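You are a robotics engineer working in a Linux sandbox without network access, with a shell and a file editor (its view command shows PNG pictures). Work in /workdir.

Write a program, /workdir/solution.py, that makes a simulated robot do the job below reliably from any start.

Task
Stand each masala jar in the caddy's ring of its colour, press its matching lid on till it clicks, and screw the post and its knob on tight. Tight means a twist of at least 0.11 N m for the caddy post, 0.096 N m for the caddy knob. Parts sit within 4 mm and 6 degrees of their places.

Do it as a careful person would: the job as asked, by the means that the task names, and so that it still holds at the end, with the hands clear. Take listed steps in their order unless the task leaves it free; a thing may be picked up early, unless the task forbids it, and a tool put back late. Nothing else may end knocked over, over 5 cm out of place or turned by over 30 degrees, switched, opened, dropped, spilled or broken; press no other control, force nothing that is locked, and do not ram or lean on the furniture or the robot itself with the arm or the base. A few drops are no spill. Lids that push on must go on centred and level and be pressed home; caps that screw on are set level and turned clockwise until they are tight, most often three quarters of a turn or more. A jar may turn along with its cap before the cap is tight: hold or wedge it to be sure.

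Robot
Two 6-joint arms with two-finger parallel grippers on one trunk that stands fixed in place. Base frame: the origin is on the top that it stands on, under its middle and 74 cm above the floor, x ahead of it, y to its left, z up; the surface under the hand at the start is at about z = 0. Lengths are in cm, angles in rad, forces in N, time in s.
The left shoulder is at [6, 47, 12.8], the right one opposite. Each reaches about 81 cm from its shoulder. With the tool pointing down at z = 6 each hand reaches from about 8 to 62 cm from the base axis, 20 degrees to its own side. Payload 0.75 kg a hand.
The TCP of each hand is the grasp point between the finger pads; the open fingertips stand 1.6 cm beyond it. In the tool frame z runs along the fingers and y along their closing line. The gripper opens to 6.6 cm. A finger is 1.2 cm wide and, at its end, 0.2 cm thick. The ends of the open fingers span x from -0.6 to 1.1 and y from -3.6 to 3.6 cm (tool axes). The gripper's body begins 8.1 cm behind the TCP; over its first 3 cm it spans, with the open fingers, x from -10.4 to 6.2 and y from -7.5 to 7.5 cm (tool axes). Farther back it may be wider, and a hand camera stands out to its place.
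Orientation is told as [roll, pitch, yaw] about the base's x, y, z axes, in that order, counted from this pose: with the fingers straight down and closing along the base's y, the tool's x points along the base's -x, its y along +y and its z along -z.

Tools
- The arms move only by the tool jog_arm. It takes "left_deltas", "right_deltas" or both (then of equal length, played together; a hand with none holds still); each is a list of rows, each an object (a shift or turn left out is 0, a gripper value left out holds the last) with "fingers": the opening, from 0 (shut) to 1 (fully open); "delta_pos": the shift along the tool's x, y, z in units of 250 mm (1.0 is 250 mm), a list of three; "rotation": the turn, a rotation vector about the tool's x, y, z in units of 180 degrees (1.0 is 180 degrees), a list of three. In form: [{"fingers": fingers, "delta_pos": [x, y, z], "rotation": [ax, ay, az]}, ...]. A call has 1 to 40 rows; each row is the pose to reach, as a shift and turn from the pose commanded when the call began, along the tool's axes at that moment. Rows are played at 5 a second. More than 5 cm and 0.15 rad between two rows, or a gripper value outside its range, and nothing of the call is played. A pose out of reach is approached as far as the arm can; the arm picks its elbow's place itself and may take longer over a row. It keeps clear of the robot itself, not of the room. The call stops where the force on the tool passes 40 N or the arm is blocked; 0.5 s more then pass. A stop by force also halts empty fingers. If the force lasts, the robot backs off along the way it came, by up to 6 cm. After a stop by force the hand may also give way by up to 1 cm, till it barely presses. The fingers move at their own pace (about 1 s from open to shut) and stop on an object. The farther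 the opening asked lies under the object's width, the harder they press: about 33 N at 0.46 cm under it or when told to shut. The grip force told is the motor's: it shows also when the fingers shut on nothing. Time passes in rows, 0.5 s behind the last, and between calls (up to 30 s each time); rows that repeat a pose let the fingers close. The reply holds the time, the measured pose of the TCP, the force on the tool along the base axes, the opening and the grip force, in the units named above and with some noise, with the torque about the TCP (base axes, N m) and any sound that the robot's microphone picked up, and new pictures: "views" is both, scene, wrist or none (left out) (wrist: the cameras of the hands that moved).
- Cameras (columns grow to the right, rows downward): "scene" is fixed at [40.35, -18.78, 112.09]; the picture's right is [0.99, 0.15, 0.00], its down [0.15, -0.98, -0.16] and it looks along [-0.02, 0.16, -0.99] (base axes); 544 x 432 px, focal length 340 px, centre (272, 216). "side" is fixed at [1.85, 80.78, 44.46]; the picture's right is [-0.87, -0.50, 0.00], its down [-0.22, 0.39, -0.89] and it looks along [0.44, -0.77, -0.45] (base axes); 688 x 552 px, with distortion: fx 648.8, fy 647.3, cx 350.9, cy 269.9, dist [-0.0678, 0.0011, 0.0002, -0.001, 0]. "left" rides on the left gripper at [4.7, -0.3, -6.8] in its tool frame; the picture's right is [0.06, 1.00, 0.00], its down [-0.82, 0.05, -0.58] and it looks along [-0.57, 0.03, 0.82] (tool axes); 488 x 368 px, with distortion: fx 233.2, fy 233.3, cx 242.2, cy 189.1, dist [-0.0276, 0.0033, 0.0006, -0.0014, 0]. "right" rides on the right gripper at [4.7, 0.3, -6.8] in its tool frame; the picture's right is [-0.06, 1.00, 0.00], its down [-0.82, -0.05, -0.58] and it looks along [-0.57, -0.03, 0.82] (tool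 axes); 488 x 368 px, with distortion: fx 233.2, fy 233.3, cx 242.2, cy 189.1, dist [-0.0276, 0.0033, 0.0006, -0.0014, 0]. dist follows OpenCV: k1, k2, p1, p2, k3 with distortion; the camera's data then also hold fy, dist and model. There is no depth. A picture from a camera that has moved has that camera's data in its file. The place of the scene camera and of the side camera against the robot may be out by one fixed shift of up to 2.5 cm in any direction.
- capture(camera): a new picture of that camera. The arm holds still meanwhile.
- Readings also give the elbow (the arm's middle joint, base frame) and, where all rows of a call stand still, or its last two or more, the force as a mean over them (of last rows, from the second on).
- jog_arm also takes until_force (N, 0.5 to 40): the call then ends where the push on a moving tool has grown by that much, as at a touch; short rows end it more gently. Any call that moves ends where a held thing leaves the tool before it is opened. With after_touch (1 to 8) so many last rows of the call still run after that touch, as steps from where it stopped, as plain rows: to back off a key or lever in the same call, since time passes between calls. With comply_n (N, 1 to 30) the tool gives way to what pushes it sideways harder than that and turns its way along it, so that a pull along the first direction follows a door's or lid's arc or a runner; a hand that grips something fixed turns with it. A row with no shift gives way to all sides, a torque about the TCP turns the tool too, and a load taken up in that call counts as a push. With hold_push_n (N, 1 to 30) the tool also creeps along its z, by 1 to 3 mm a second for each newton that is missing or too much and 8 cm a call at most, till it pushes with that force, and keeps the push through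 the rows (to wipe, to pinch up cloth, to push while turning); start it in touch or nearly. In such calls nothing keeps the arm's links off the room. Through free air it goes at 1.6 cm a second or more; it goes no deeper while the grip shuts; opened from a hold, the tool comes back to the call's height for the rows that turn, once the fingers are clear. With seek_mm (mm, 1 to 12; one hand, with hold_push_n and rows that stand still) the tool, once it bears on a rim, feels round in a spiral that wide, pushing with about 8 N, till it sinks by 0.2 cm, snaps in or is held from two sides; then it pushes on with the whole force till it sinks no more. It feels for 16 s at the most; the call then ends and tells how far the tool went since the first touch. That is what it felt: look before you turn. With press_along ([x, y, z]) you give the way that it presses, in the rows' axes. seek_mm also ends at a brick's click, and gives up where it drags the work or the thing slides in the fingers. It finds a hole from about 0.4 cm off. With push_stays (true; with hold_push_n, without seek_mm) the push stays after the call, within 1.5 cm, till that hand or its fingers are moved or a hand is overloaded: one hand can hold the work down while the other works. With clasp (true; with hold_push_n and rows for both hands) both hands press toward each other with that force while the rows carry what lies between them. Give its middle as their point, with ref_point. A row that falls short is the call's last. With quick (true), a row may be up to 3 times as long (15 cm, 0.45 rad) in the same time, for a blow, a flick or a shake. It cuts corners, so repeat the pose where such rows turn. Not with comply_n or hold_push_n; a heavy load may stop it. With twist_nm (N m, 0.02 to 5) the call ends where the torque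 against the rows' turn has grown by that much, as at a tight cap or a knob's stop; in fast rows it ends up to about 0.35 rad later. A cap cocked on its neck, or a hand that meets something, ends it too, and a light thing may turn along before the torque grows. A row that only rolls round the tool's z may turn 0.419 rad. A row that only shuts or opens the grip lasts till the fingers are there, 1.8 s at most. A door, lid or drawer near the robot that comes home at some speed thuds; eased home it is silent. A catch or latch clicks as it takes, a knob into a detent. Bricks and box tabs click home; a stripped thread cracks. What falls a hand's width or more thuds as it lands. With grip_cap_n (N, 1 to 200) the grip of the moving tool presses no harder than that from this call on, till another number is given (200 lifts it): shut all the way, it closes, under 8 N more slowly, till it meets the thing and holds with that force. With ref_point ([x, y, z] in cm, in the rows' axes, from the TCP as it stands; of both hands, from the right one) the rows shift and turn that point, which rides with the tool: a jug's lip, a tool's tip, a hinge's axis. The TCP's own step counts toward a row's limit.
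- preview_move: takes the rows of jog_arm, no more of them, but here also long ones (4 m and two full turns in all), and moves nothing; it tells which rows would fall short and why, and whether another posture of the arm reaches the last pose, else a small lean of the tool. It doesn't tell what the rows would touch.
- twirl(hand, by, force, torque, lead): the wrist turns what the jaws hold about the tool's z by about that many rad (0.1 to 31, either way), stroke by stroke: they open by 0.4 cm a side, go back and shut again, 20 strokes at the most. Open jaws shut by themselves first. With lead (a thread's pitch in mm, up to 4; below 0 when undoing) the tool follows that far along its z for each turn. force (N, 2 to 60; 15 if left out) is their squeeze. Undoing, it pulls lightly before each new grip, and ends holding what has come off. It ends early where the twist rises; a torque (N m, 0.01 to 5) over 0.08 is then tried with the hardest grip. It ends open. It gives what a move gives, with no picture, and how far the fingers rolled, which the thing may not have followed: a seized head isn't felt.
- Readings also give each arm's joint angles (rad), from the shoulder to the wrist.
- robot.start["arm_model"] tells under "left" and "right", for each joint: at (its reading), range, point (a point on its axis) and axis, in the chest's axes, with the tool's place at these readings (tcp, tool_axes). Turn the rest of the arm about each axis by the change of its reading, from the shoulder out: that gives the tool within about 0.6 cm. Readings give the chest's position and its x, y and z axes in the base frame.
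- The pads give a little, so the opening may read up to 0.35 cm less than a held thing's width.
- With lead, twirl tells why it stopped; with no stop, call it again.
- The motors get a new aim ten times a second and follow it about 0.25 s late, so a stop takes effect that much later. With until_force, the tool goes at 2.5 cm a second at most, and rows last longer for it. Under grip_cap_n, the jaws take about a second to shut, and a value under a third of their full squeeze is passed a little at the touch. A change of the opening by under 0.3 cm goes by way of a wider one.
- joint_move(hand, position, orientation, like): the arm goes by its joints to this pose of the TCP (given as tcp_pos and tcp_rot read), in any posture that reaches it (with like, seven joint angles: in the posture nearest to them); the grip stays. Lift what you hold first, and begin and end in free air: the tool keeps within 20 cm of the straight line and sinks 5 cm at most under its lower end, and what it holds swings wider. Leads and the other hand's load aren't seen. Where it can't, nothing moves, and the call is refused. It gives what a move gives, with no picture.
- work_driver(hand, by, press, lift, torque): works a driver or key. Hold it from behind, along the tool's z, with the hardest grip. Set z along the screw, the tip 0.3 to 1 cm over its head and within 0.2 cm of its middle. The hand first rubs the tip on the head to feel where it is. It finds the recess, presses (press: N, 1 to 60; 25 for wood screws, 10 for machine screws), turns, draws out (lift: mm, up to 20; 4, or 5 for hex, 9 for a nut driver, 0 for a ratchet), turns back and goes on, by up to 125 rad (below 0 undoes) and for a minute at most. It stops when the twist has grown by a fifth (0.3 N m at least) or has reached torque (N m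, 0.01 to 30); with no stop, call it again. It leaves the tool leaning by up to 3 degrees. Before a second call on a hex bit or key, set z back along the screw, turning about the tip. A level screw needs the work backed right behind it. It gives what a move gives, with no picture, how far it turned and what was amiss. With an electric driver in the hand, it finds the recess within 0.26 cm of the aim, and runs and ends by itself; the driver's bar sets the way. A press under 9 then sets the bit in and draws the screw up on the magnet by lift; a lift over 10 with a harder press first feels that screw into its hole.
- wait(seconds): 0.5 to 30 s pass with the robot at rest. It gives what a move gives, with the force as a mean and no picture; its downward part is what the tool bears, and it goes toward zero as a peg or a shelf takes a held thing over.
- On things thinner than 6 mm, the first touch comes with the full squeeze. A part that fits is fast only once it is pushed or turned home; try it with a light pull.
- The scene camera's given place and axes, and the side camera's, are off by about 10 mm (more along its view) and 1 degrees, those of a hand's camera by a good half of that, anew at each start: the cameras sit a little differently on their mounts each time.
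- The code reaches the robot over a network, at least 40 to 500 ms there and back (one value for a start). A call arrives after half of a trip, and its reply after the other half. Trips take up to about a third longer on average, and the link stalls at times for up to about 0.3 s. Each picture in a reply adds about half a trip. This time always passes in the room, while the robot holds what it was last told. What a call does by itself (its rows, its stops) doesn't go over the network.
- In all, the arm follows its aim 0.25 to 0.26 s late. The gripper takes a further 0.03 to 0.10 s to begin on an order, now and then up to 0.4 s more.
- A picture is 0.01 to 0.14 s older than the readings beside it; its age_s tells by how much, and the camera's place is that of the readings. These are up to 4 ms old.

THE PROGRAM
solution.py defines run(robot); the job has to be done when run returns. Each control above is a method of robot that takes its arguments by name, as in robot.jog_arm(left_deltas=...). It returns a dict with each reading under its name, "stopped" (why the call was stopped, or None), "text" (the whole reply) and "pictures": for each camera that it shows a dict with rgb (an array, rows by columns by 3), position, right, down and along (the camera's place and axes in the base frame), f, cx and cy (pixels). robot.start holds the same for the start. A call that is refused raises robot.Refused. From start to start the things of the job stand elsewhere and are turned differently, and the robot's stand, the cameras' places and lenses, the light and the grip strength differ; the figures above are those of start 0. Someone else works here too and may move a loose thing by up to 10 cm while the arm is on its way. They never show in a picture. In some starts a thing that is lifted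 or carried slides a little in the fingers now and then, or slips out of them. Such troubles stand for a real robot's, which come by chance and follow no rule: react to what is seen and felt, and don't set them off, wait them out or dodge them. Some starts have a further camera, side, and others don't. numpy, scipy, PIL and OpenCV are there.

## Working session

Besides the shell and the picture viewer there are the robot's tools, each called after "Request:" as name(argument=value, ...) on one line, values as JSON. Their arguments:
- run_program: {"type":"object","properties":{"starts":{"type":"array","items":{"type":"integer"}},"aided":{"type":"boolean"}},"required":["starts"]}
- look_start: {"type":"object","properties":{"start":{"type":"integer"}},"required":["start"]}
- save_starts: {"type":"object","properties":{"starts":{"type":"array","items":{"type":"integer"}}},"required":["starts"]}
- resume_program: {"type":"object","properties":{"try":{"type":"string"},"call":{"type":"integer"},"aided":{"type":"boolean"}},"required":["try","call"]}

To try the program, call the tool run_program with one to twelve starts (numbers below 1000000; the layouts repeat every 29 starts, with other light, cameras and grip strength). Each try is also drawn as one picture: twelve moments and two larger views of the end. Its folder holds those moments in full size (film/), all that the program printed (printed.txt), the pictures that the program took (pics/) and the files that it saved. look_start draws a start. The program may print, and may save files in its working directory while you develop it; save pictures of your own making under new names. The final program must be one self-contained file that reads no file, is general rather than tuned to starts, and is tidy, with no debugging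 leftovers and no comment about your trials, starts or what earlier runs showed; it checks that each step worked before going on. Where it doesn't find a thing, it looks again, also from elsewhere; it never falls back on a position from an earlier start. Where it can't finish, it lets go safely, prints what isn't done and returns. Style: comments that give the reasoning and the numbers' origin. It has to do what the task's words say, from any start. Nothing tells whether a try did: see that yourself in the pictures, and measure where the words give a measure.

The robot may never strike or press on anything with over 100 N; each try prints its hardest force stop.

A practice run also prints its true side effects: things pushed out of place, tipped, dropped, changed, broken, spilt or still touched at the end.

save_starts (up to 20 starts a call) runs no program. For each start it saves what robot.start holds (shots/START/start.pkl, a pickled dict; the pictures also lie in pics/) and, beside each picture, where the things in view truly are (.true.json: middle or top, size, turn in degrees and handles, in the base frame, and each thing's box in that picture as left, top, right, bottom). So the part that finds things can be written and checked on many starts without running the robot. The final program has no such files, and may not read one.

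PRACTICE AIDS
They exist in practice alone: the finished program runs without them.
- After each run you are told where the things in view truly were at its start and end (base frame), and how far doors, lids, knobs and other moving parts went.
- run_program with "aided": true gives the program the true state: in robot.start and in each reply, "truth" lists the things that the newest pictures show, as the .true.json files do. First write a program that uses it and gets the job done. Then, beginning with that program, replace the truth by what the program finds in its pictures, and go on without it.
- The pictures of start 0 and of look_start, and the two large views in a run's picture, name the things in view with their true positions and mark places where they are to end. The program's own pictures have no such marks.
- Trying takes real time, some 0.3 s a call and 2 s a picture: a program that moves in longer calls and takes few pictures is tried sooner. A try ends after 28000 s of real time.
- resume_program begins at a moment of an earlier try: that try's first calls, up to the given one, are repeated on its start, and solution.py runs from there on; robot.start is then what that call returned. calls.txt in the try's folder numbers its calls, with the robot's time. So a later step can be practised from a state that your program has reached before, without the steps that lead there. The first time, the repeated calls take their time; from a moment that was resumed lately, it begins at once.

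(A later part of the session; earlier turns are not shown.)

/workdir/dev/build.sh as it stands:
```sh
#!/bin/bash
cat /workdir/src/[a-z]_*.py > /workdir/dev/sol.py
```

Request:
run_program(starts=[8,13], aided=true)

```text
start 8: the program crashed; ended at 16 s after 6 calls; force stops 0; side effects: none; picture: runs/016_start8/film.png
truly, at the start (base frame, cm): spice caddy middle [37.1, 3.5, 1.5], turned -92.0 degrees; masala jar middle [37.1, -17.5, 3.6], turned -90.0 degrees; masala jar middle [46.9, 24.5, 3.6], turned -50.0 degrees; masala jar middle [13.6, 28.4, 3.2], turned 63.0 degrees; masala jar middle [48.8, -27.3, 3.6], turned 123.0 degrees; masala jar middle [42.7, 54.1, 3.2], turned 113.0 degrees; masala jar middle [56.5, -41.4, 3.2], turned 58.0 degrees; masala jar middle [37.3, 43.3, 3.6], turned 172.0 degrees; masala jar middle [46.9, -17.5, 3.6], turned -170.0 degrees; masala jar lid middle [27.2, 29.4, 1.9], turned -31.0 degrees; masala jar lid middle [7.2, -29.2, 1.5], turned 118.0 degrees; masala jar lid middle [27.3, -36.5, 1.9], turned -90.0 degrees; masala jar lid middle [32.4, 52.5, 1.5], turned 7.0 degrees; masala jar lid middle [37.0, -36.3, 1.9], turned -134.0 degrees; masala jar lid middle [27.3, 43.5, 1.9], turned -90.0 degrees; masala jar lid middle [27.9, -20.4, 1.9], turned 1.0 degrees
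truly, at the end (base frame, cm): spice caddy middle [37.1, 3.5, 1.5], turned -92.0 degrees; masala jar middle [37.1, -17.5, 3.6], turned -90.0 degrees; masala jar middle [46.9, 24.5, 3.6], turned -50.0 degrees; masala jar middle [13.6, 28.4, 3.2], turned 63.0 degrees; masala jar middle [48.8, -27.3, 3.6], turned 123.0 degrees; masala jar middle [42.7, 54.1, 3.2], turned 113.0 degrees; masala jar middle [56.5, -41.4, 3.2], turned 58.0 degrees; masala jar middle [37.3, 43.3, 3.6], turned 172.0 degrees; masala jar middle [46.9, -17.5, 3.6], turned -170.0 degrees; masala jar lid middle [27.2, 29.4, 1.9], turned -31.0 degrees; masala jar lid middle [7.2, -29.2, 1.5], turned 118.0 degrees; masala jar lid middle [27.3, -36.5, 1.9], turned -90.0 degrees; masala jar lid middle [32.4, 52.5, 1.5], turned 7.0 degrees; masala jar lid middle [37.0, -36.3, 1.9], turned -134.0 degrees; masala jar lid middle [27.3, 43.5, 1.9], turned -90.0 degrees; masala jar lid middle [27.9, -20.4, 1.9], turned 1.0 degrees
Traceback (most recent call last):
  File "solution.py", line 4, in run
    rec=Rec(robot); install(rec); job=Job(rec); job.get_ready()
                                                ~~~~~~~~~~~~~^^
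  File "/workdir/dev/sol.py", line 826, in get_ready
    finds += self.overview(arm)
             ~~~~~~~~~~~~~^^^^^
  File "/workdir/dev/sol.py", line 838, in overview
    views.append(arm.swing(*pose, look=True) if views else self.travel(arm, *pose, fingers=OPEN, look=True))
                                                           ~~~~~~~~~~~^^^^^^^^^^^^^^^^^^^^^^^^^^^^^^^^^^^^^
  File "/workdir/dev/sol.py", line 967, in travel
    up, down = ([at_height(end, (height + end[0][2]) / 2)] * (height - end[0][2] > 5) for end in ends)
    ^^^^^^^^
  File "/workdir/dev/sol.py", line 967, in <genexpr>
    up, down = ([at_height(end, (height + end[0][2]) / 2)] * (height - end[0][2] > 5) for end in ends)
                ~~~~~~~~~~~~~~~~~~~~~~~~~~~~~~~~~~~~~~~~~~~^~~~~~~~~~~~~~~~~~~~~~~~~~
TypeError: can't multiply sequence by non-int of type 'numpy.bool'

start 13: the program crashed; ended at 15 s after 6 calls; force stops 0; side effects: none; picture: runs/016_start13/film.png
truly, at the start (base frame, cm): spice caddy middle [34.6, -1.5, 1.5], turned -90.0 degrees; masala jar middle [13.2, -3.2, 3.2], turned 114.0 degrees; masala jar middle [42.5, 23.2, 3.6], turned 1.0 degrees; masala jar middle [43.5, 36.5, 3.6], turned -87.0 degrees; masala jar middle [33.2, -28.7, 3.6], turned 140.0 degrees; masala jar middle [54.0, 43.1, 3.2], turned 44.0 degrees; masala jar middle [46.9, -53.4, 3.2], turned -133.0 degrees; masala jar middle [31.0, 26.9, 3.6], turned 63.0 degrees; masala jar middle [51.2, -39.3, 3.2], turned 8.0 degrees; masala jar lid middle [22.3, 29.0, 1.9], turned -90.0 degrees; masala jar lid middle [11.1, -34.8, 1.5], turned 99.0 degrees; masala jar lid middle [23.4, -52.3, 1.5], turned 11.0 degrees; masala jar lid middle [32.1, 38.5, 1.9], turned -90.0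 degrees; masala jar lid middle [60.4, -29.7, 1.5], turned 23.0 degrees; masala jar lid middle [10.3, 33.2, 1.5], turned -127.0 degrees; masala jar lid middle [22.3, -22.5, 1.9], turned -90.0 degrees
truly, at the end (base frame, cm): spice caddy middle [34.6, -1.5, 1.5], turned -90.0 degrees; masala jar middle [13.2, -3.2, 3.2], turned 114.0 degrees; masala jar middle [42.5, 23.2, 3.6], turned 1.0 degrees; masala jar middle [43.5, 36.5, 3.6], turned -87.0 degrees; masala jar middle [33.2, -28.7, 3.6], turned 140.0 degrees; masala jar middle [54.0, 43.1, 3.2], turned 44.0 degrees; masala jar middle [46.9, -53.4, 3.2], turned -133.0 degrees; masala jar middle [31.0, 26.9, 3.6], turned 63.0 degrees; masala jar middle [51.2, -39.3, 3.2], turned 8.0 degrees; masala jar lid middle [22.3, 29.0, 1.9], turned -90.0 degrees; masala jar lid middle [11.1, -34.8, 1.5], turned 99.0 degrees; masala jar lid middle [23.4, -52.3, 1.5], turned 11.0 degrees; masala jar lid middle [32.1, 38.5, 1.9], turned -90.0 degrees; masala jar lid middle [60.4, -29.7, 1.5], turned 23.0 degrees; masala jar lid middle [10.3, 33.2, 1.5], turned -127.0 degrees; masala jar lid middle [22.3, -22.5, 1.9], turned -90.0 degrees
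Traceback (most recent call last):
  File "solution.py", line 4, in run
    rec=Rec(robot); install(rec); job=Job(rec); job.get_ready()
                                                ~~~~~~~~~~~~~^^
  File "/workdir/dev/sol.py", line 826, in get_ready
    finds += self.overview(arm)
             ~~~~~~~~~~~~~^^^^^
  File "/workdir/dev/sol.py", line 838, in overview
    views.append(arm.swing(*pose, look=True) if views else self.travel(arm, *pose, fingers=OPEN, look=True))
                                                           ~~~~~~~~~~~^^^^^^^^^^^^^^^^^^^^^^^^^^^^^^^^^^^^^
  File "/workdir/dev/sol.py", line 967, in travel
    up, down = ([at_height(end, (height + end[0][2]) / 2)] * (height - end[0][2] > 5) for end in ends)
    ^^^^^^^^
  File "/workdir/dev/sol.py", line 967, in <genexpr>
    up, down = ([at_height(end, (height + end[0][2]) / 2)] * (height - end[0][2] > 5) for end in ends)
                ~~~~~~~~~~~~~~~~~~~~~~~~~~~~~~~~~~~~~~~~~~~^~~~~~~~~~~~~~~~~~~~~~~~~~
TypeError: can't multiply sequence by non-int of type 'numpy.bool'
```

```bash
cd /workdir; head -120 runs/016_start8/detail.txt | cut -c1-150
```

```text
(no output)
```

```bash
cd /workdir; sed -i 's/\] \* (height - end\[0\]\[2\] > 5) for end in ends)/] if height - end[0][2] > 5 else [] for end in ends)/' src/g_job.py; dev/build.sh
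```

```text
(no output)
```

Request:
run_program(starts=[8], aided=true)

```text
start 8: the program crashed; ended at 325 s after 164 calls; force stops 0; side effects: sc jar pink is still touched; picture: runs/017_start8/film.png
truly, at the start (base frame, cm): spice caddy middle [37.1, 3.5, 1.5], turned -92.0 degrees; masala jar middle [37.1, -17.5, 3.6], turned -90.0 degrees; masala jar middle [46.9, 24.5, 3.6], turned -50.0 degrees; masala jar middle [13.6, 28.4, 3.2], turned 63.0 degrees; masala jar middle [48.8, -27.3, 3.6], turned 123.0 degrees; masala jar middle [42.7, 54.1, 3.2], turned 113.0 degrees; masala jar middle [56.5, -41.4, 3.2], turned 58.0 degrees; masala jar middle [37.3, 43.3, 3.6], turned 172.0 degrees; masala jar middle [46.9, -17.5, 3.6], turned -170.0 degrees; masala jar lid middle [27.2, 29.4, 1.9], turned -31.0 degrees; masala jar lid middle [7.2, -29.2, 1.5], turned 118.0 degrees; masala jar lid middle [27.3, -36.5, 1.9], turned -90.0 degrees; masala jar lid middle [32.4, 52.5, 1.5], turned 7.0 degrees; masala jar lid middle [37.0, -36.3, 1.9], turned -134.0 degrees; masala jar lid middle [27.3, 43.5, 1.9], turned -90.0 degrees; masala jar lid middle [27.9, -20.4, 1.9], turned 1.0 degrees
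truly, at the end (base frame, cm): spice caddy middle [37.1, 3.5, 1.5], turned -92.0 degrees; masala jar middle [46.3, 3.0, 4.4], turned -82.0 degrees; masala jar middle [43.3, -3.3, 4.4], turned -115.0 degrees; masala jar middle [36.7, -5.7, 4.4], turned 111.0 degrees; masala jar middle [30.5, -2.7, 4.4], turned -129.0 degrees; masala jar middle [28.1, 3.7, 4.4], turned 39.0 degrees; masala jar middle [28.8, 7.4, 12.8], turned 109.0 degrees; masala jar middle [37.5, 12.5, 4.4], turned 130.0 degrees; masala jar middle [43.8, 9.7, 4.4], turned -92.0 degrees; masala jar lid middle [27.2, 29.4, 1.9], turned -31.0 degrees; masala jar lid middle [7.2, -29.2, 1.5], turned 118.0 degrees; masala jar lid middle [27.3, -36.5, 1.9], turned -90.0 degrees; masala jar lid middle [32.4, 52.5, 1.5], turned 7.0 degrees; masala jar lid middle [37.0, -36.3, 1.9], turned -134.0 degrees; masala jar lid middle [27.3, 43.5, 1.9], turned -90.0 degrees; masala jar lid middle [27.9, -20.4, 1.9], turned 1.0 degrees
[]
blue jar True 42
yellow jar True 63
red jar True 94
purple jar True 110
orange jar True 125
green jar True 141
white jar True 156
Traceback (most recent call last):
  File "solution.py", line 8, in run
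    if part.seat is None: job.trip(part)
                          ~~~~~~~~^^^^^^
  File "/workdir/dev/watch.py", line 41, in g
    try: r=f(self,*a,**k)
           ~^^^^^^^^^^^^^
  File "/workdir/dev/sol.py", line 1172, in trip
    goal, axes = self.bring_over(arm, tool_axes(end_yaw, lean))
                 ~~~~~~~~~~~~~~~^^^^^^^^^^^^^^^^^^^^^^^^^^^^^^^
  File "/workdir/dev/watch.py", line 41, in g
    try: r=f(self,*a,**k)
           ~^^^^^^^^^^^^^
  File "/workdir/dev/sol.py", line 1088, in bring_over
    raise Trouble("the caddy is not where it was")
sol.Trouble: the caddy is not where it was
```

```bash
cd /workdir; head -90 runs/017_start8/detail.txt | cut -c1-150
```

```text
[27 t=85.3] trip blue jar
[27 t=85.3] plan blue jar
  plan right lean 0.45 yaws 0.73 0.87 from [ 37.961 -18.221   0.2  ] wait None
[27 t=85.3] pick right blue jar 
  [28] fit spot: d [-0.129 -0.184  0.271] turn [-0.  0.  0.] sup 0.80 n 71 sd [0.117 0.107 0.177]
  [30] steer r 0.38 t 0.04 z 0.35 ang 0.010 F [0.2, 0.3, 2.6]
  [30] fit pick: d [-0.005  0.036 -0.055] turn [-0. -0.  0.] sup 0.83 n 67 sd [0.061 0.061 0.076]
  [31] steer r 0.12 t -0.02 z 2.99 ang 0.007 F [1.4, 1.1, 0.8]
  [32] steer r 0.12 t -0.07 z 0.41 ang 0.011 F [0.1, -0.2, 2.1]
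  [33] steer r 0.05 t -0.09 z 0.01 ang 0.013 F [0.4, -0.4, 1.9]
  width 5.47 grip 32.9
[34 t=96.2] bring_over right 
  [35] fit measure_load: d [ 0.123  0.087 -0.096] turn [ 0.021 -0.175 -0.   ] sup 0.70 n 57 sd [0.08  0.088 0.059]
  [35] fit measure_caddy: d [ 0.033 -0.093 -0.042] turn [-0.     0.    -0.048] sup 1.00 n 89 sd [0.09  0.229 0.215]
  [37] steer r -0.02 t -0.01 z 0.02 ang 0.007 F [1.6, 2.1, 2.2]
  [37] fit measure_load: d [-0.015  0.017 -0.008] turn [ 0.505  0.322 -0.   ] sup 0.75 n 62 sd [0.077 0.093 0.058]
  [38] steer r 0.07 t 0.05 z 0.36 ang 0.017 F [1.2, 1.0, 2.2]
[38 t=103.8] stand_jar right  
  [39] steer r -0.00 t -0.11 z 0.03 ang 0.003 F [0.7, -0.7, 2.1]
  [40] steer r 0.02 t -0.08 z 0.01 ang 0.004 F [0.6, -0.2, 1.9]
[42 t=108.1] check_seat right blue jar 
  [42] fit measure_caddy: d [ 0.026 -0.002 -0.023] turn [-0.     0.     0.081] sup 0.98 n 88 sd [0.074 0.136 0.139]
  [42] fit check_seat: d [-0.007 -0.076  0.065] turn [ 0.867 -0.294  0.   ] sup 0.73 n 72 sd [0.117 0.186 0.134]
  seat off [ 0.05  -0.123  0.   ] tilt 0.9 true [46.3, 3.0, 4.4] tilt 0
[42 t=108.1] trip yellow jar
[42 t=108.1] plan yellow jar
  plan left lean 0.45 yaws -0.51 -1.64 from [46.618 24.159  0.2  ] wait None
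[43 t=113.0] pick left yellow jar 
  [44] fit spot: d [-0.159  0.15   0.176] turn [ 0. -0. -0.] sup 0.82 n 87 sd [0.13  0.087 0.22 ]
  [46] steer r 0.38 t 0.02 z 0.35 ang 0.006 F [-0.9, 0.1, 0.9]
  [46] fit pick: d [-0.065  0.014  0.032] turn [-0.  0. -0.] sup 0.80 n 79 sd [0.082 0.056 0.097]
  [47] steer r 0.05 t -0.03 z 2.73 ang 0.006 F [3.0, -1.0, 0.0]
  [48] steer r 0.06 t -0.02 z 0.63 ang 0.008 F [0.2, 0.2, 2.0]
  [49] steer r 0.06 t -0.02 z -0.00 ang 0.009 F [0.6, 0.0, 2.6]
  width 5.42 grip 33.3
[50 t=123.0] bring_over left 
  [51] fit measure_load: d [-0.016 -0.115  0.004] turn [ 0.283  0.283 -0.   ] sup 0.70 n 56 sd [0.101 0.143 0.082]
  [51] fit measure_caddy: d [ 0.06  -0.012  0.076] turn [-0.     0.     0.154] sup 0.98 n 123 sd [0.06  0.092 0.106]
  [53] steer r -0.12 t -0.11 z -0.85 ang 0.015 F [2.2, -3.3, -2.4]
  [53] fit measure_load: d [0.018 0.246 0.044] turn [ 1.377 -0.718 -0.   ] sup 0.55 n 44 sd [0.124 0.209 0.122]
  [53] fit measure_load: d [-0.004  0.249  0.655] turn [ 2.427  0.03  -0.   ] sup 0.49 n 39 sd [0.124 0.22  0.131]
  [53] fit measure_load: d [0.015 0.072 0.798] turn [ 1.535 -0.199 -0.   ] sup 0.47 n 39 sd [0.18  0.481 0.693]
  [54] steer r -0.12 t 0.12 z -0.47 ang 0.014 F [8.6, -8.5, -1.0]
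  [55] steer r -0.10 t 0.11 z 1.54 ang 0.012 F [-0.3, -0.2, -3.3]
  [56] steer r 0.08 t 0.09 z 1.80 ang 0.007 F [-0.9, 0.9, -2.1]
  [57] steer r 0.09 t 0.08 z 1.83 ang 0.008 F [7.5, -7.2, 1.1]
  [58] steer r 0.01 t -0.02 z 1.59 ang 0.009 F [8.3, -8.2, 0.3]
[58 t=135.2] stand_jar left  
  [59] steer r -0.13 t -0.01 z 0.02 ang 0.013 F [8.3, -8.0, 0.0]
  [60] steer r -0.00 t -0.02 z 0.50 ang 0.010 F [4.2, -6.0, 1.5]
  [61] steer r 0.02 t -0.05 z 0.26 ang 0.010 F [3.7, -3.8, 0.9]
[63 t=141.2] check_seat left yellow jar 
  [63] fit measure_caddy: d [-0.032 -0.043 -0.   ] turn [ 0.    -0.    -0.312] sup 0.96 n 111 sd [0.067 0.086 0.115]
  [63] fit check_seat: d [-0.008  0.095 -0.116] turn [ 2.119 -0.422 -0.   ] sup 0.74 n 63 sd [0.185 0.276 0.167]
  seat off [0.027 0.124 0.   ] tilt 2.2 true [43.3, -3.3, 4.4] tilt 0
[63 t=141.2] trip red jar
[63 t=141.2] plan red jar
  plan right lean 0.00 yaws 0.61 1.38 from [ 47.593 -18.221   0.2  ] wait [15.    0.04  0.  ]
[64 t=146.2] pick right red jar 
  [65] fit spot: d [-0.     0.04   0.162] turn [ 0. -0. -0.] sup 0.95 n 104 sd [0.047 0.052 0.184]
  [67] steer r 0.14 t -0.06 z 0.60 ang 0.009 F [1.1, -0.4, 1.5]
  [67] fit pick: d [-0.038 -0.003 -0.063] turn [-0. -0.  0.] sup 0.86 n 94 sd [0.038 0.037 0.097]
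  [68] steer r 0.05 t -0.07 z 0.09 ang 0.012 F [0.3, 0.3, 1.8]
  [69] steer r -0.01 t -0.03 z -0.01 ang 0.012 F [1.7, -0.8, 1.3]
  width 5.48 grip 33.1
[70 t=155.8] put_down right  
  [71] fit measure_load: d [ 0.022 -0.002 -0.081] turn [-0.235  0.11   0.   ] sup 0.89 n 77 sd [0.097 0.063 0.061]
  [72] steer r 0.04 t -0.01 z 0.02 ang 0.013 F [0.1, 0.7, 2.6]
  [73] steer r 0.04 t -0.04 z 0.06 ang 0.012 F [0.2, 0.2, 3.4]
  [74] steer r 0.19 t 0.00 z 0.39 ang 0.013 F [0.3, -1.1, 12.9]
  [76] fit spot: d [ 0.001 -0.127  0.196] turn [ 0.  0. -0.] sup 0.89 n 96 sd [0.047 0.046 0.153]
[76 t=165.8] trip red jar
[76 t=165.8] plan red jar
  plan left lean 0.00 yaws -1.38 -0.79 from [15.183  0.234  0.396] wait None
[77 t=170.9] pick left red jar 
  [78] fit spot: d [-0.006 -0.02  -0.013] turn [-0.  0. -0.] sup 0.93 n 99 sd [0.057 0.06  0.247]
  [80] steer r 0.07 t 0.05 z 0.44 ang 0.013 F [1.0, -0.1, 2.7]
  [80] fit pick: d [-0.02  -0.026 -0.127] turn [-0.  0.  0.] sup 0.88 n 94 sd [0.042 0.059 0.13 ]
  [81] steer r -0.01 t 0.06 z -0.02 ang 0.015 F [0.5, -0.5, 2.3]
  [82] steer r -0.07 t -0.18 z -0.01 ang 0.006 F [-0.2, -0.7, 2.1]
  [83] steer r -0.12 t -0.11 z -0.19 ang 0.009 F [-0.9, 3.9, 1.8]
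  [84] steer r -0.12 t -0.06 z -0.27 ang 0.009 F [-1.4, 5.0, 0.3]
  width 5.42 grip 32.8
[85 t=183.6] bring_over left 
  [86] fit measure_load: d [ 0.016 -0.042 -0.06 ] turn [ 0.281  0.536 -0.   ] sup 0.83 n 68 sd [0.093 0.091 0.092]
  [86] fit measure_caddy: d [ 0.01   0.041 -0.091] turn [-0.     0.     0.093] sup 0.89 n 168 sd [0.047 0.075 0.138]
  [88] steer r -0.01 t 0.06 z -0.23 ang 0.006 F [6.7, -7.6, 0.0]
  [88] fit measure_load: d [-0.016  0.005 -0.003] turn [ 0.091  0.124 -0.   ] sup 0.93 n 76 sd [0.094 0.093 0.085]
  [89] steer r 0.02 t 0.03 z 0.21 ang 0.005 F [6.7, -6.6, 0.0]
[89 t=191.5] stand_jar left  
```

```bash
cd /workdir; ls; wc -l src/*.py dev/*.py; cat dev/build.sh; cat solution.py; cat src/a_head.py src/b_view.py
```

```text
dev
pics
runs
shots
solution.py
src
start0
tmp
    98 src/a_head.py
   172 src/b_view.py
   127 src/c_shape.py
   211 src/d_arm.py
    68 src/e_find.py
   120 src/f_bench.py
   393 src/g_job.py
    43 dev/cal1.py
    24 dev/cal2.py
    33 dev/cal3.py
    20 dev/cal4.py
    29 dev/cover.py
    34 dev/cover2.py
    28 dev/dv.py
    35 dev/exp.py
    24 dev/fing.py
    33 dev/fing2.py
    30 dev/harness.py
    18 dev/lag.py
    23 dev/lag2.py
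    21 dev/lay.py
    61 dev/lib0.py
    12 dev/mont.py
    15 dev/rect.py
  1189 dev/sol.py
    16 dev/t1.py
    55 dev/t2.py
    10 dev/t3.py
    20 dev/t4.py
    30 dev/t5.py
    14 dev/t6.py
    21 dev/t7.py
    17 dev/t8.py
    17 dev/t9.py
     6 dev/up.py
    47 dev/vis0.py
    56 dev/watch.py
  3170 total
#!/bin/bash
cat /workdir/src/[a-z]_*.py > /workdir/dev/sol.py
import sys; sys.path.insert(0,'/workdir/dev')
from watch import *
def run(robot):
    rec=Rec(robot); install(rec); job=Job(rec); job.get_ready()
    print([p.name for p in job.bench.parts if p.place is None])
    for part in job.order()[:16]:
        for k in range(4):
            if part.seat is None: job.trip(part)
        print(part.name,part.seat is not None,rec.n)
    pickle.dump(job,open('state_%d.pkl'%rec.n,'wb'))
"""Assemble the spice caddy: eight jars, their lids, then the post and its knob.

The arms' readings are off by up to 6 degrees, so each arm first calibrates itself and its camera
on the caddy.  Every part is then measured from close by before it is gripped, again in the
fingers, and once more where it was put.  Lengths are in cm, angles in rad, forces in N.
"""
import cv2
import numpy as np
from scipy.optimize import least_squares, linear_sum_assignment
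from scipy.spatial.transform import Rotation

UP = np.array([0.0, 0.0, 1.0])
LEVEL = np.eye(3)


class Trouble(Exception):
    """A step did not work; the message says what was seen or felt."""


# ---------------------------------------------------------------- geometry and kinematics

def turn(vector):
    """Rotation matrix (or matrices) of a rotation vector."""
    return Rotation.from_rotvec(vector).as_matrix()


def turn_vector(matrix):
    return Rotation.from_matrix(matrix).as_rotvec()


def about_y(angle):
    c, s = np.cos(angle), np.sin(angle)
    return np.array([[c, 0, s], [0, 1, 0], [-s, 0, c]])


def about_z(angle):
    c, s = np.cos(angle), np.sin(angle)
    return np.array([[c, -s, 0], [s, c, 0], [0, 0, 1]])


def heading(angle):
    return np.array([np.cos(angle), np.sin(angle), 0.0])


def bearing(vector):
    return np.arctan2(vector[1], vector[0])


def wrap(angle):
    return (angle + np.pi) % (2 * np.pi) - np.pi


def apart(a, b):
    """Horizontal distance."""
    return np.hypot(a[..., 0] - b[..., 0], a[..., 1] - b[..., 1])


def tilt(axes):
    """Angle between a thing's own z axis and the vertical."""
    return np.arccos(np.clip(axes[2, 2], -1, 1))


FINGERS_DOWN = np.diag([-1.0, 1.0, -1.0])


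def tool_axes(yaw, lean=0.0):
    """Fingers down, then leant by `lean` so that they point toward the heading `yaw`."""
    return about_z(yaw) @ about_y(-lean) @ FINGERS_DOWN


# Links of robot.start["arm_model"]; the upper arm is cranked forward by CRANK.
SHOULDER = {"left": np.array([6.0, 47.0, 12.8]), "right": np.array([6.0, -47.0, 12.8])}
UPPER_ARM, FOREARM, HAND, CRANK = 30.59, 30.0, 19.97, 0.1958
JOINT_LOW = np.array([-3.054, -1.815, 0.035, -3.054, -1.83, -3.054])
JOINT_HIGH = np.array([3.054, 1.222, 3.107, 3.054, 2.199, 3.054])


def forward(side, q):
    """TCP position and tool axes at the joint angles q."""
    axes = about_z(q[0])
    elbow = SHOULDER[side] + axes @ about_y(q[1] + CRANK)[:, 2] * UPPER_ARM
    axes = axes @ about_y(q[1] + q[2])
    wrist = elbow + axes[:, 2] * FOREARM
    axes = axes @ about_z(q[3]) @ about_y(q[4]) @ about_z(q[5])
    return wrist + axes[:, 2] * HAND, axes


def inverse(side, tcp, axes):
    """Joint angles, elbow up.  Beyond reach the elbow comes out straight, below its limit."""
    wrist = tcp - axes[:, 2] * HAND - SHOULDER[side]
    bend = np.arccos(np.clip((wrist @ wrist - UPPER_ARM ** 2 - FOREARM ** 2)
                             / (2 * UPPER_ARM * FOREARM), -1, 1))
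    rise = (np.arctan2(np.hypot(wrist[0], wrist[1]), wrist[2])
            - np.arctan2(FOREARM * np.sin(bend), UPPER_ARM + FOREARM * np.cos(bend)))
    rest = (about_z(bearing(wrist)) @ about_y(rise + bend)).T @ axes
    return np.array([bearing(wrist), rise - CRANK, bend + CRANK, np.arctan2(rest[1, 2], rest[0, 2]),
                     np.arccos(np.clip(rest[2, 2], -1, 1)), np.arctan2(rest[2, 1], -rest[2, 0])])


# ---------------------------------------------------------------- pictures

# Three edges of a finger's silhouette as the hand camera sees them, each from its first to its
# second point: tool x, y beyond half the opening, tool z.  Triangulated from several openings.
FINGER_EDGES = np.array([[[1.31, 1.33, -0.98], [0.82, 0.135, 1.59]],
                         [[0.62, -0.01, 1.62], [-0.10, -0.01, 1.64]],
                         [[-0.35, 0.04, 1.17], [-2.65, 0.68, -5.05]]])


def finger_outline(opening):
    """Points along both fingers' silhouettes, and tangents, in the tool frame."""
    points, tangents = [], []
    for mirror in (-1, 1):
        for (first, last), count in zip(FINGER_EDGES + [0, opening / 2, 0], (14, 6, 20)):
            points.append(np.linspace(first, last, count) * [1, mirror, 1])
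            tangents.append(np.tile((last - first) * [1, mirror, 1] * mirror, (count, 1)))
    return np.vstack(points), np.vstack(tangents)


class View:
    """A picture with the place and axes of its camera."""

    def __init__(self, picture):
        self.rgb = np.ascontiguousarray(picture["rgb"])
        self.eye = np.array(picture["position"], float)
        self.axes = Rotation.from_matrix(np.array(
            [picture["right"], picture["down"], picture["along"]], float).T).as_matrix()
        self.focal = np.array([picture["f"], picture.get("fy", picture["f"])])
        self.middle = np.array([picture["cx"], picture["cy"]]) - 0.5   # pixel centres are whole
        self.lens = np.array(picture.get("dist", np.zeros(5)), float)
        lab = cv2.cvtColor(self.rgb.astype(np.float32) / 255, cv2.COLOR_RGB2Lab)
        self.lab = lab * np.float32([1.0, 1.5, 1.5])   # colour counts more than shading
        self.clear = np.zeros(self.rgb.shape[:2], np.float32)
        self.clear[4:-4, 4:-4] = 1

    def pixels(self, local):
        """Where points given in the camera's own frame show in the picture."""
        depth = np.maximum(local[..., 2], 1e-3)
        x, y = np.clip(local[..., 0] / depth, -3, 3), np.clip(local[..., 1] / depth, -3, 3)
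        r2 = np.minimum(x * x + y * y, 4)
        k1, k2, p1, p2, _ = self.lens
        gain = 1 + r2 * (k1 + r2 * k2)
        return np.stack([x * gain + 2 * p1 * x * y + p2 * (r2 + 2 * x * x),
                         y * gain + 2 * p2 * x * y + p1 * (r2 + 2 * y * y)], -1) * self.focal + self.middle

    def project(self, points):
        return self.pixels((points - self.eye) @ self.axes)

    def normals(self, points, tangents):
        """Pixels of outline points and the outline's unit normals there."""
        at = self.project(points)
        along = self.project(points + 0.01 * tangents) - at
        along /= np.linalg.norm(along, axis=-1, keepdims=True) + 1e-12
        return at, np.stack([along[..., 1], -along[..., 0]], -1)

    def mask_fingers(self, tcp, axes, opening):
        """Leave out the fingers and all that lies outward of them, with a margin of 4 px."""
        for mirror in (-1, 1):
            edges = (FINGER_EDGES + [0, opening / 2, 0]) * [1, mirror, 1]
            corners = self.project(tcp + edges.reshape(-1, 3) @ axes.T)
            far = 600 * np.array([mirror, 0])
            foot = 3 * corners[-1] - 2 * corners[-2]
            tip = [corners[2, 0], corners[1, 1] - 2]
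            polygon = np.int32([corners[0] + far, *corners[:2], tip, *corners[2:], foot, foot + far])
            cv2.fillPoly(self.clear, [polygon], 0)
            cv2.polylines(self.clear, [polygon], True, 0, 7)


def sample(image, at):
    """Bilinear samples of an image at an array of pixels; zero outside it."""
    flat = at.reshape(-1, 2).astype(np.float32)
    padded = np.zeros((len(flat) // 1024 + 1, 1024, 2), np.float32)   # remap takes no long rows
    padded.reshape(-1, 2)[:len(flat)] = flat
    values = cv2.remap(image, padded, None, cv2.INTER_LINEAR)
    return values.reshape((-1,) + image.shape[2:])[:len(flat)].reshape(at.shape[:-1] + image.shape[2:])


def seen_colour(views, points):
    """Median RGB at some points of the room."""
    pixels = []
    for view in views:
        at = view.project(points)
        pixels.append(sample(view.rgb, at)[sample(view.clear, at) > 0.5])
    return np.median(np.vstack(pixels), 0) if sum(map(len, pixels)) else np.ones(3)


def find_edges(view, at, normals, window, least=2.5):
    """The strongest edge near each pixel, sought along its normal: pixels and which were found."""
    steps = np.arange(-window - 1, window + 1.01, 0.5)
    across = at[:, None] + normals[:, None] * steps[:, None]
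    profile = sample(view.lab, across)
    slope = np.linalg.norm(profile[:, 2:] - profile[:, :-2], axis=2)
    steps = steps[1:-1]
    peak = (slope[:, 1:-1] >= slope[:, :-2]) & (slope[:, 1:-1] > slope[:, 2:])
    peak &= sample(view.clear, across[:, 2:-2]) > 0.5
    merit = peak * np.sqrt(slope[:, 1:-1]) * np.exp(-0.5 * (steps[1:-1] / (0.8 * window)) ** 2)
    rows, best = np.arange(len(at)), merit.argmax(1) + 1
    before, top, after = slope[rows, best - 1], slope[rows, best], slope[rows, best + 1]
    shift = steps[best] + 0.25 * (before - after) / np.minimum(before - 2 * top + after, -1e-6)
    found = (merit.max(1) > 0) & (top > least)
    return at + normals * np.where(found, shift, 0)[:, None], found


def climb(score, spread, rounds=7, tries=500):
    """Maximise score(rows of parameters) by random search that narrows on the best so far."""
    generator = np.random.default_rng(0)
    best, spread = np.zeros(len(spread)), np.array(spread, float)
    for _ in range(rounds):
        rows = best + generator.normal(size=(tries, len(spread))) * spread
        rows[0] = best
        scores = score(rows)
        best, spread = rows[scores.argmax()], spread * 0.6
    return best, scores.max()


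class Fit:
    """A model's pose as found in pictures, with the edge pixels that bear it out."""

    def __init__(self, place, axes):
        self.place, self.axes = np.array(place, float), axes
        self.matches = []    # per view: model points, their edge pixels, normals
        self.support = 0.0   # share of the visible outline that lies on an edge
        self.count = 0
        self.spread = np.full(6, np.inf)


def fit_outline(views, outline, place, axes, slack, windows=(5, 4, 3, 2, 2), hidden=None):
    """Move a model till its outline lies on the pictures' edges.

    outline(eye) gives points and tangents in the model's frame.  slack holds the standard
    deviations of the first guess: three shifts and three turns, along the base axes.
    """
    slack = np.maximum(np.array(slack, float), 1e-5)
    change = np.zeros(6)
    fit = Fit(place, axes)
    for window in windows:
        fit.matches, visible = [], 0
        for view in views:
            points, tangents = outline(fit.axes.T @ (view.eye - fit.place))
            world = fit.place + points @ fit.axes.T
            at, normals = view.normals(world, tangents @ fit.axes.T)
            shown = sample(view.clear, at) > 0.5
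            if hidden is not None:
                shown &= ~hidden(view.eye, world)
            edge, found = find_edges(view, at, normals, window)
            found &= shown
            visible += shown.sum()
            fit.matches.append((points[found], edge[found], normals[found]))

        def misses(x):
            moved = turn(x[3:]) @ axes
            return np.concatenate([((view.project(place + x[:3] + points @ moved.T) - edge) * normals).sum(1)
                                   for view, (points, edge, normals) in zip(views, fit.matches)])

        miss = misses(change)
        slopes = np.array([(misses(change + step) - miss) / 1e-4 for step in np.eye(6) * 1e-4]).T
        step, scale = np.zeros(6), max(0.5, window / 4)
        for _ in range(6):   # reweighted least squares, so that false edges count little
            weight = 1 / (scale ** 2 + (miss + slopes @ step) ** 2)
            stiffness = slopes.T @ (slopes * weight[:, None]) + np.diag(slack ** -2)
            step = -np.linalg.solve(stiffness, slopes.T @ (weight * miss) + change / slack ** 2)
        change += step
        fit.place, fit.axes = place + change[:3], turn(change[3:]) @ axes
    close = np.abs(misses(change)) < 0.8
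    ends = np.cumsum([len(points) for points, _, _ in fit.matches])
    fit.matches = [tuple(part[keep] for part in match)
                   for match, keep in zip(fit.matches, np.split(close, ends[:-1]))]
    fit.count, fit.support = close.sum(), close.sum() / max(visible, 1)
    fit.spread = np.sqrt(np.diag(np.linalg.inv(stiffness)))
    return fit
```

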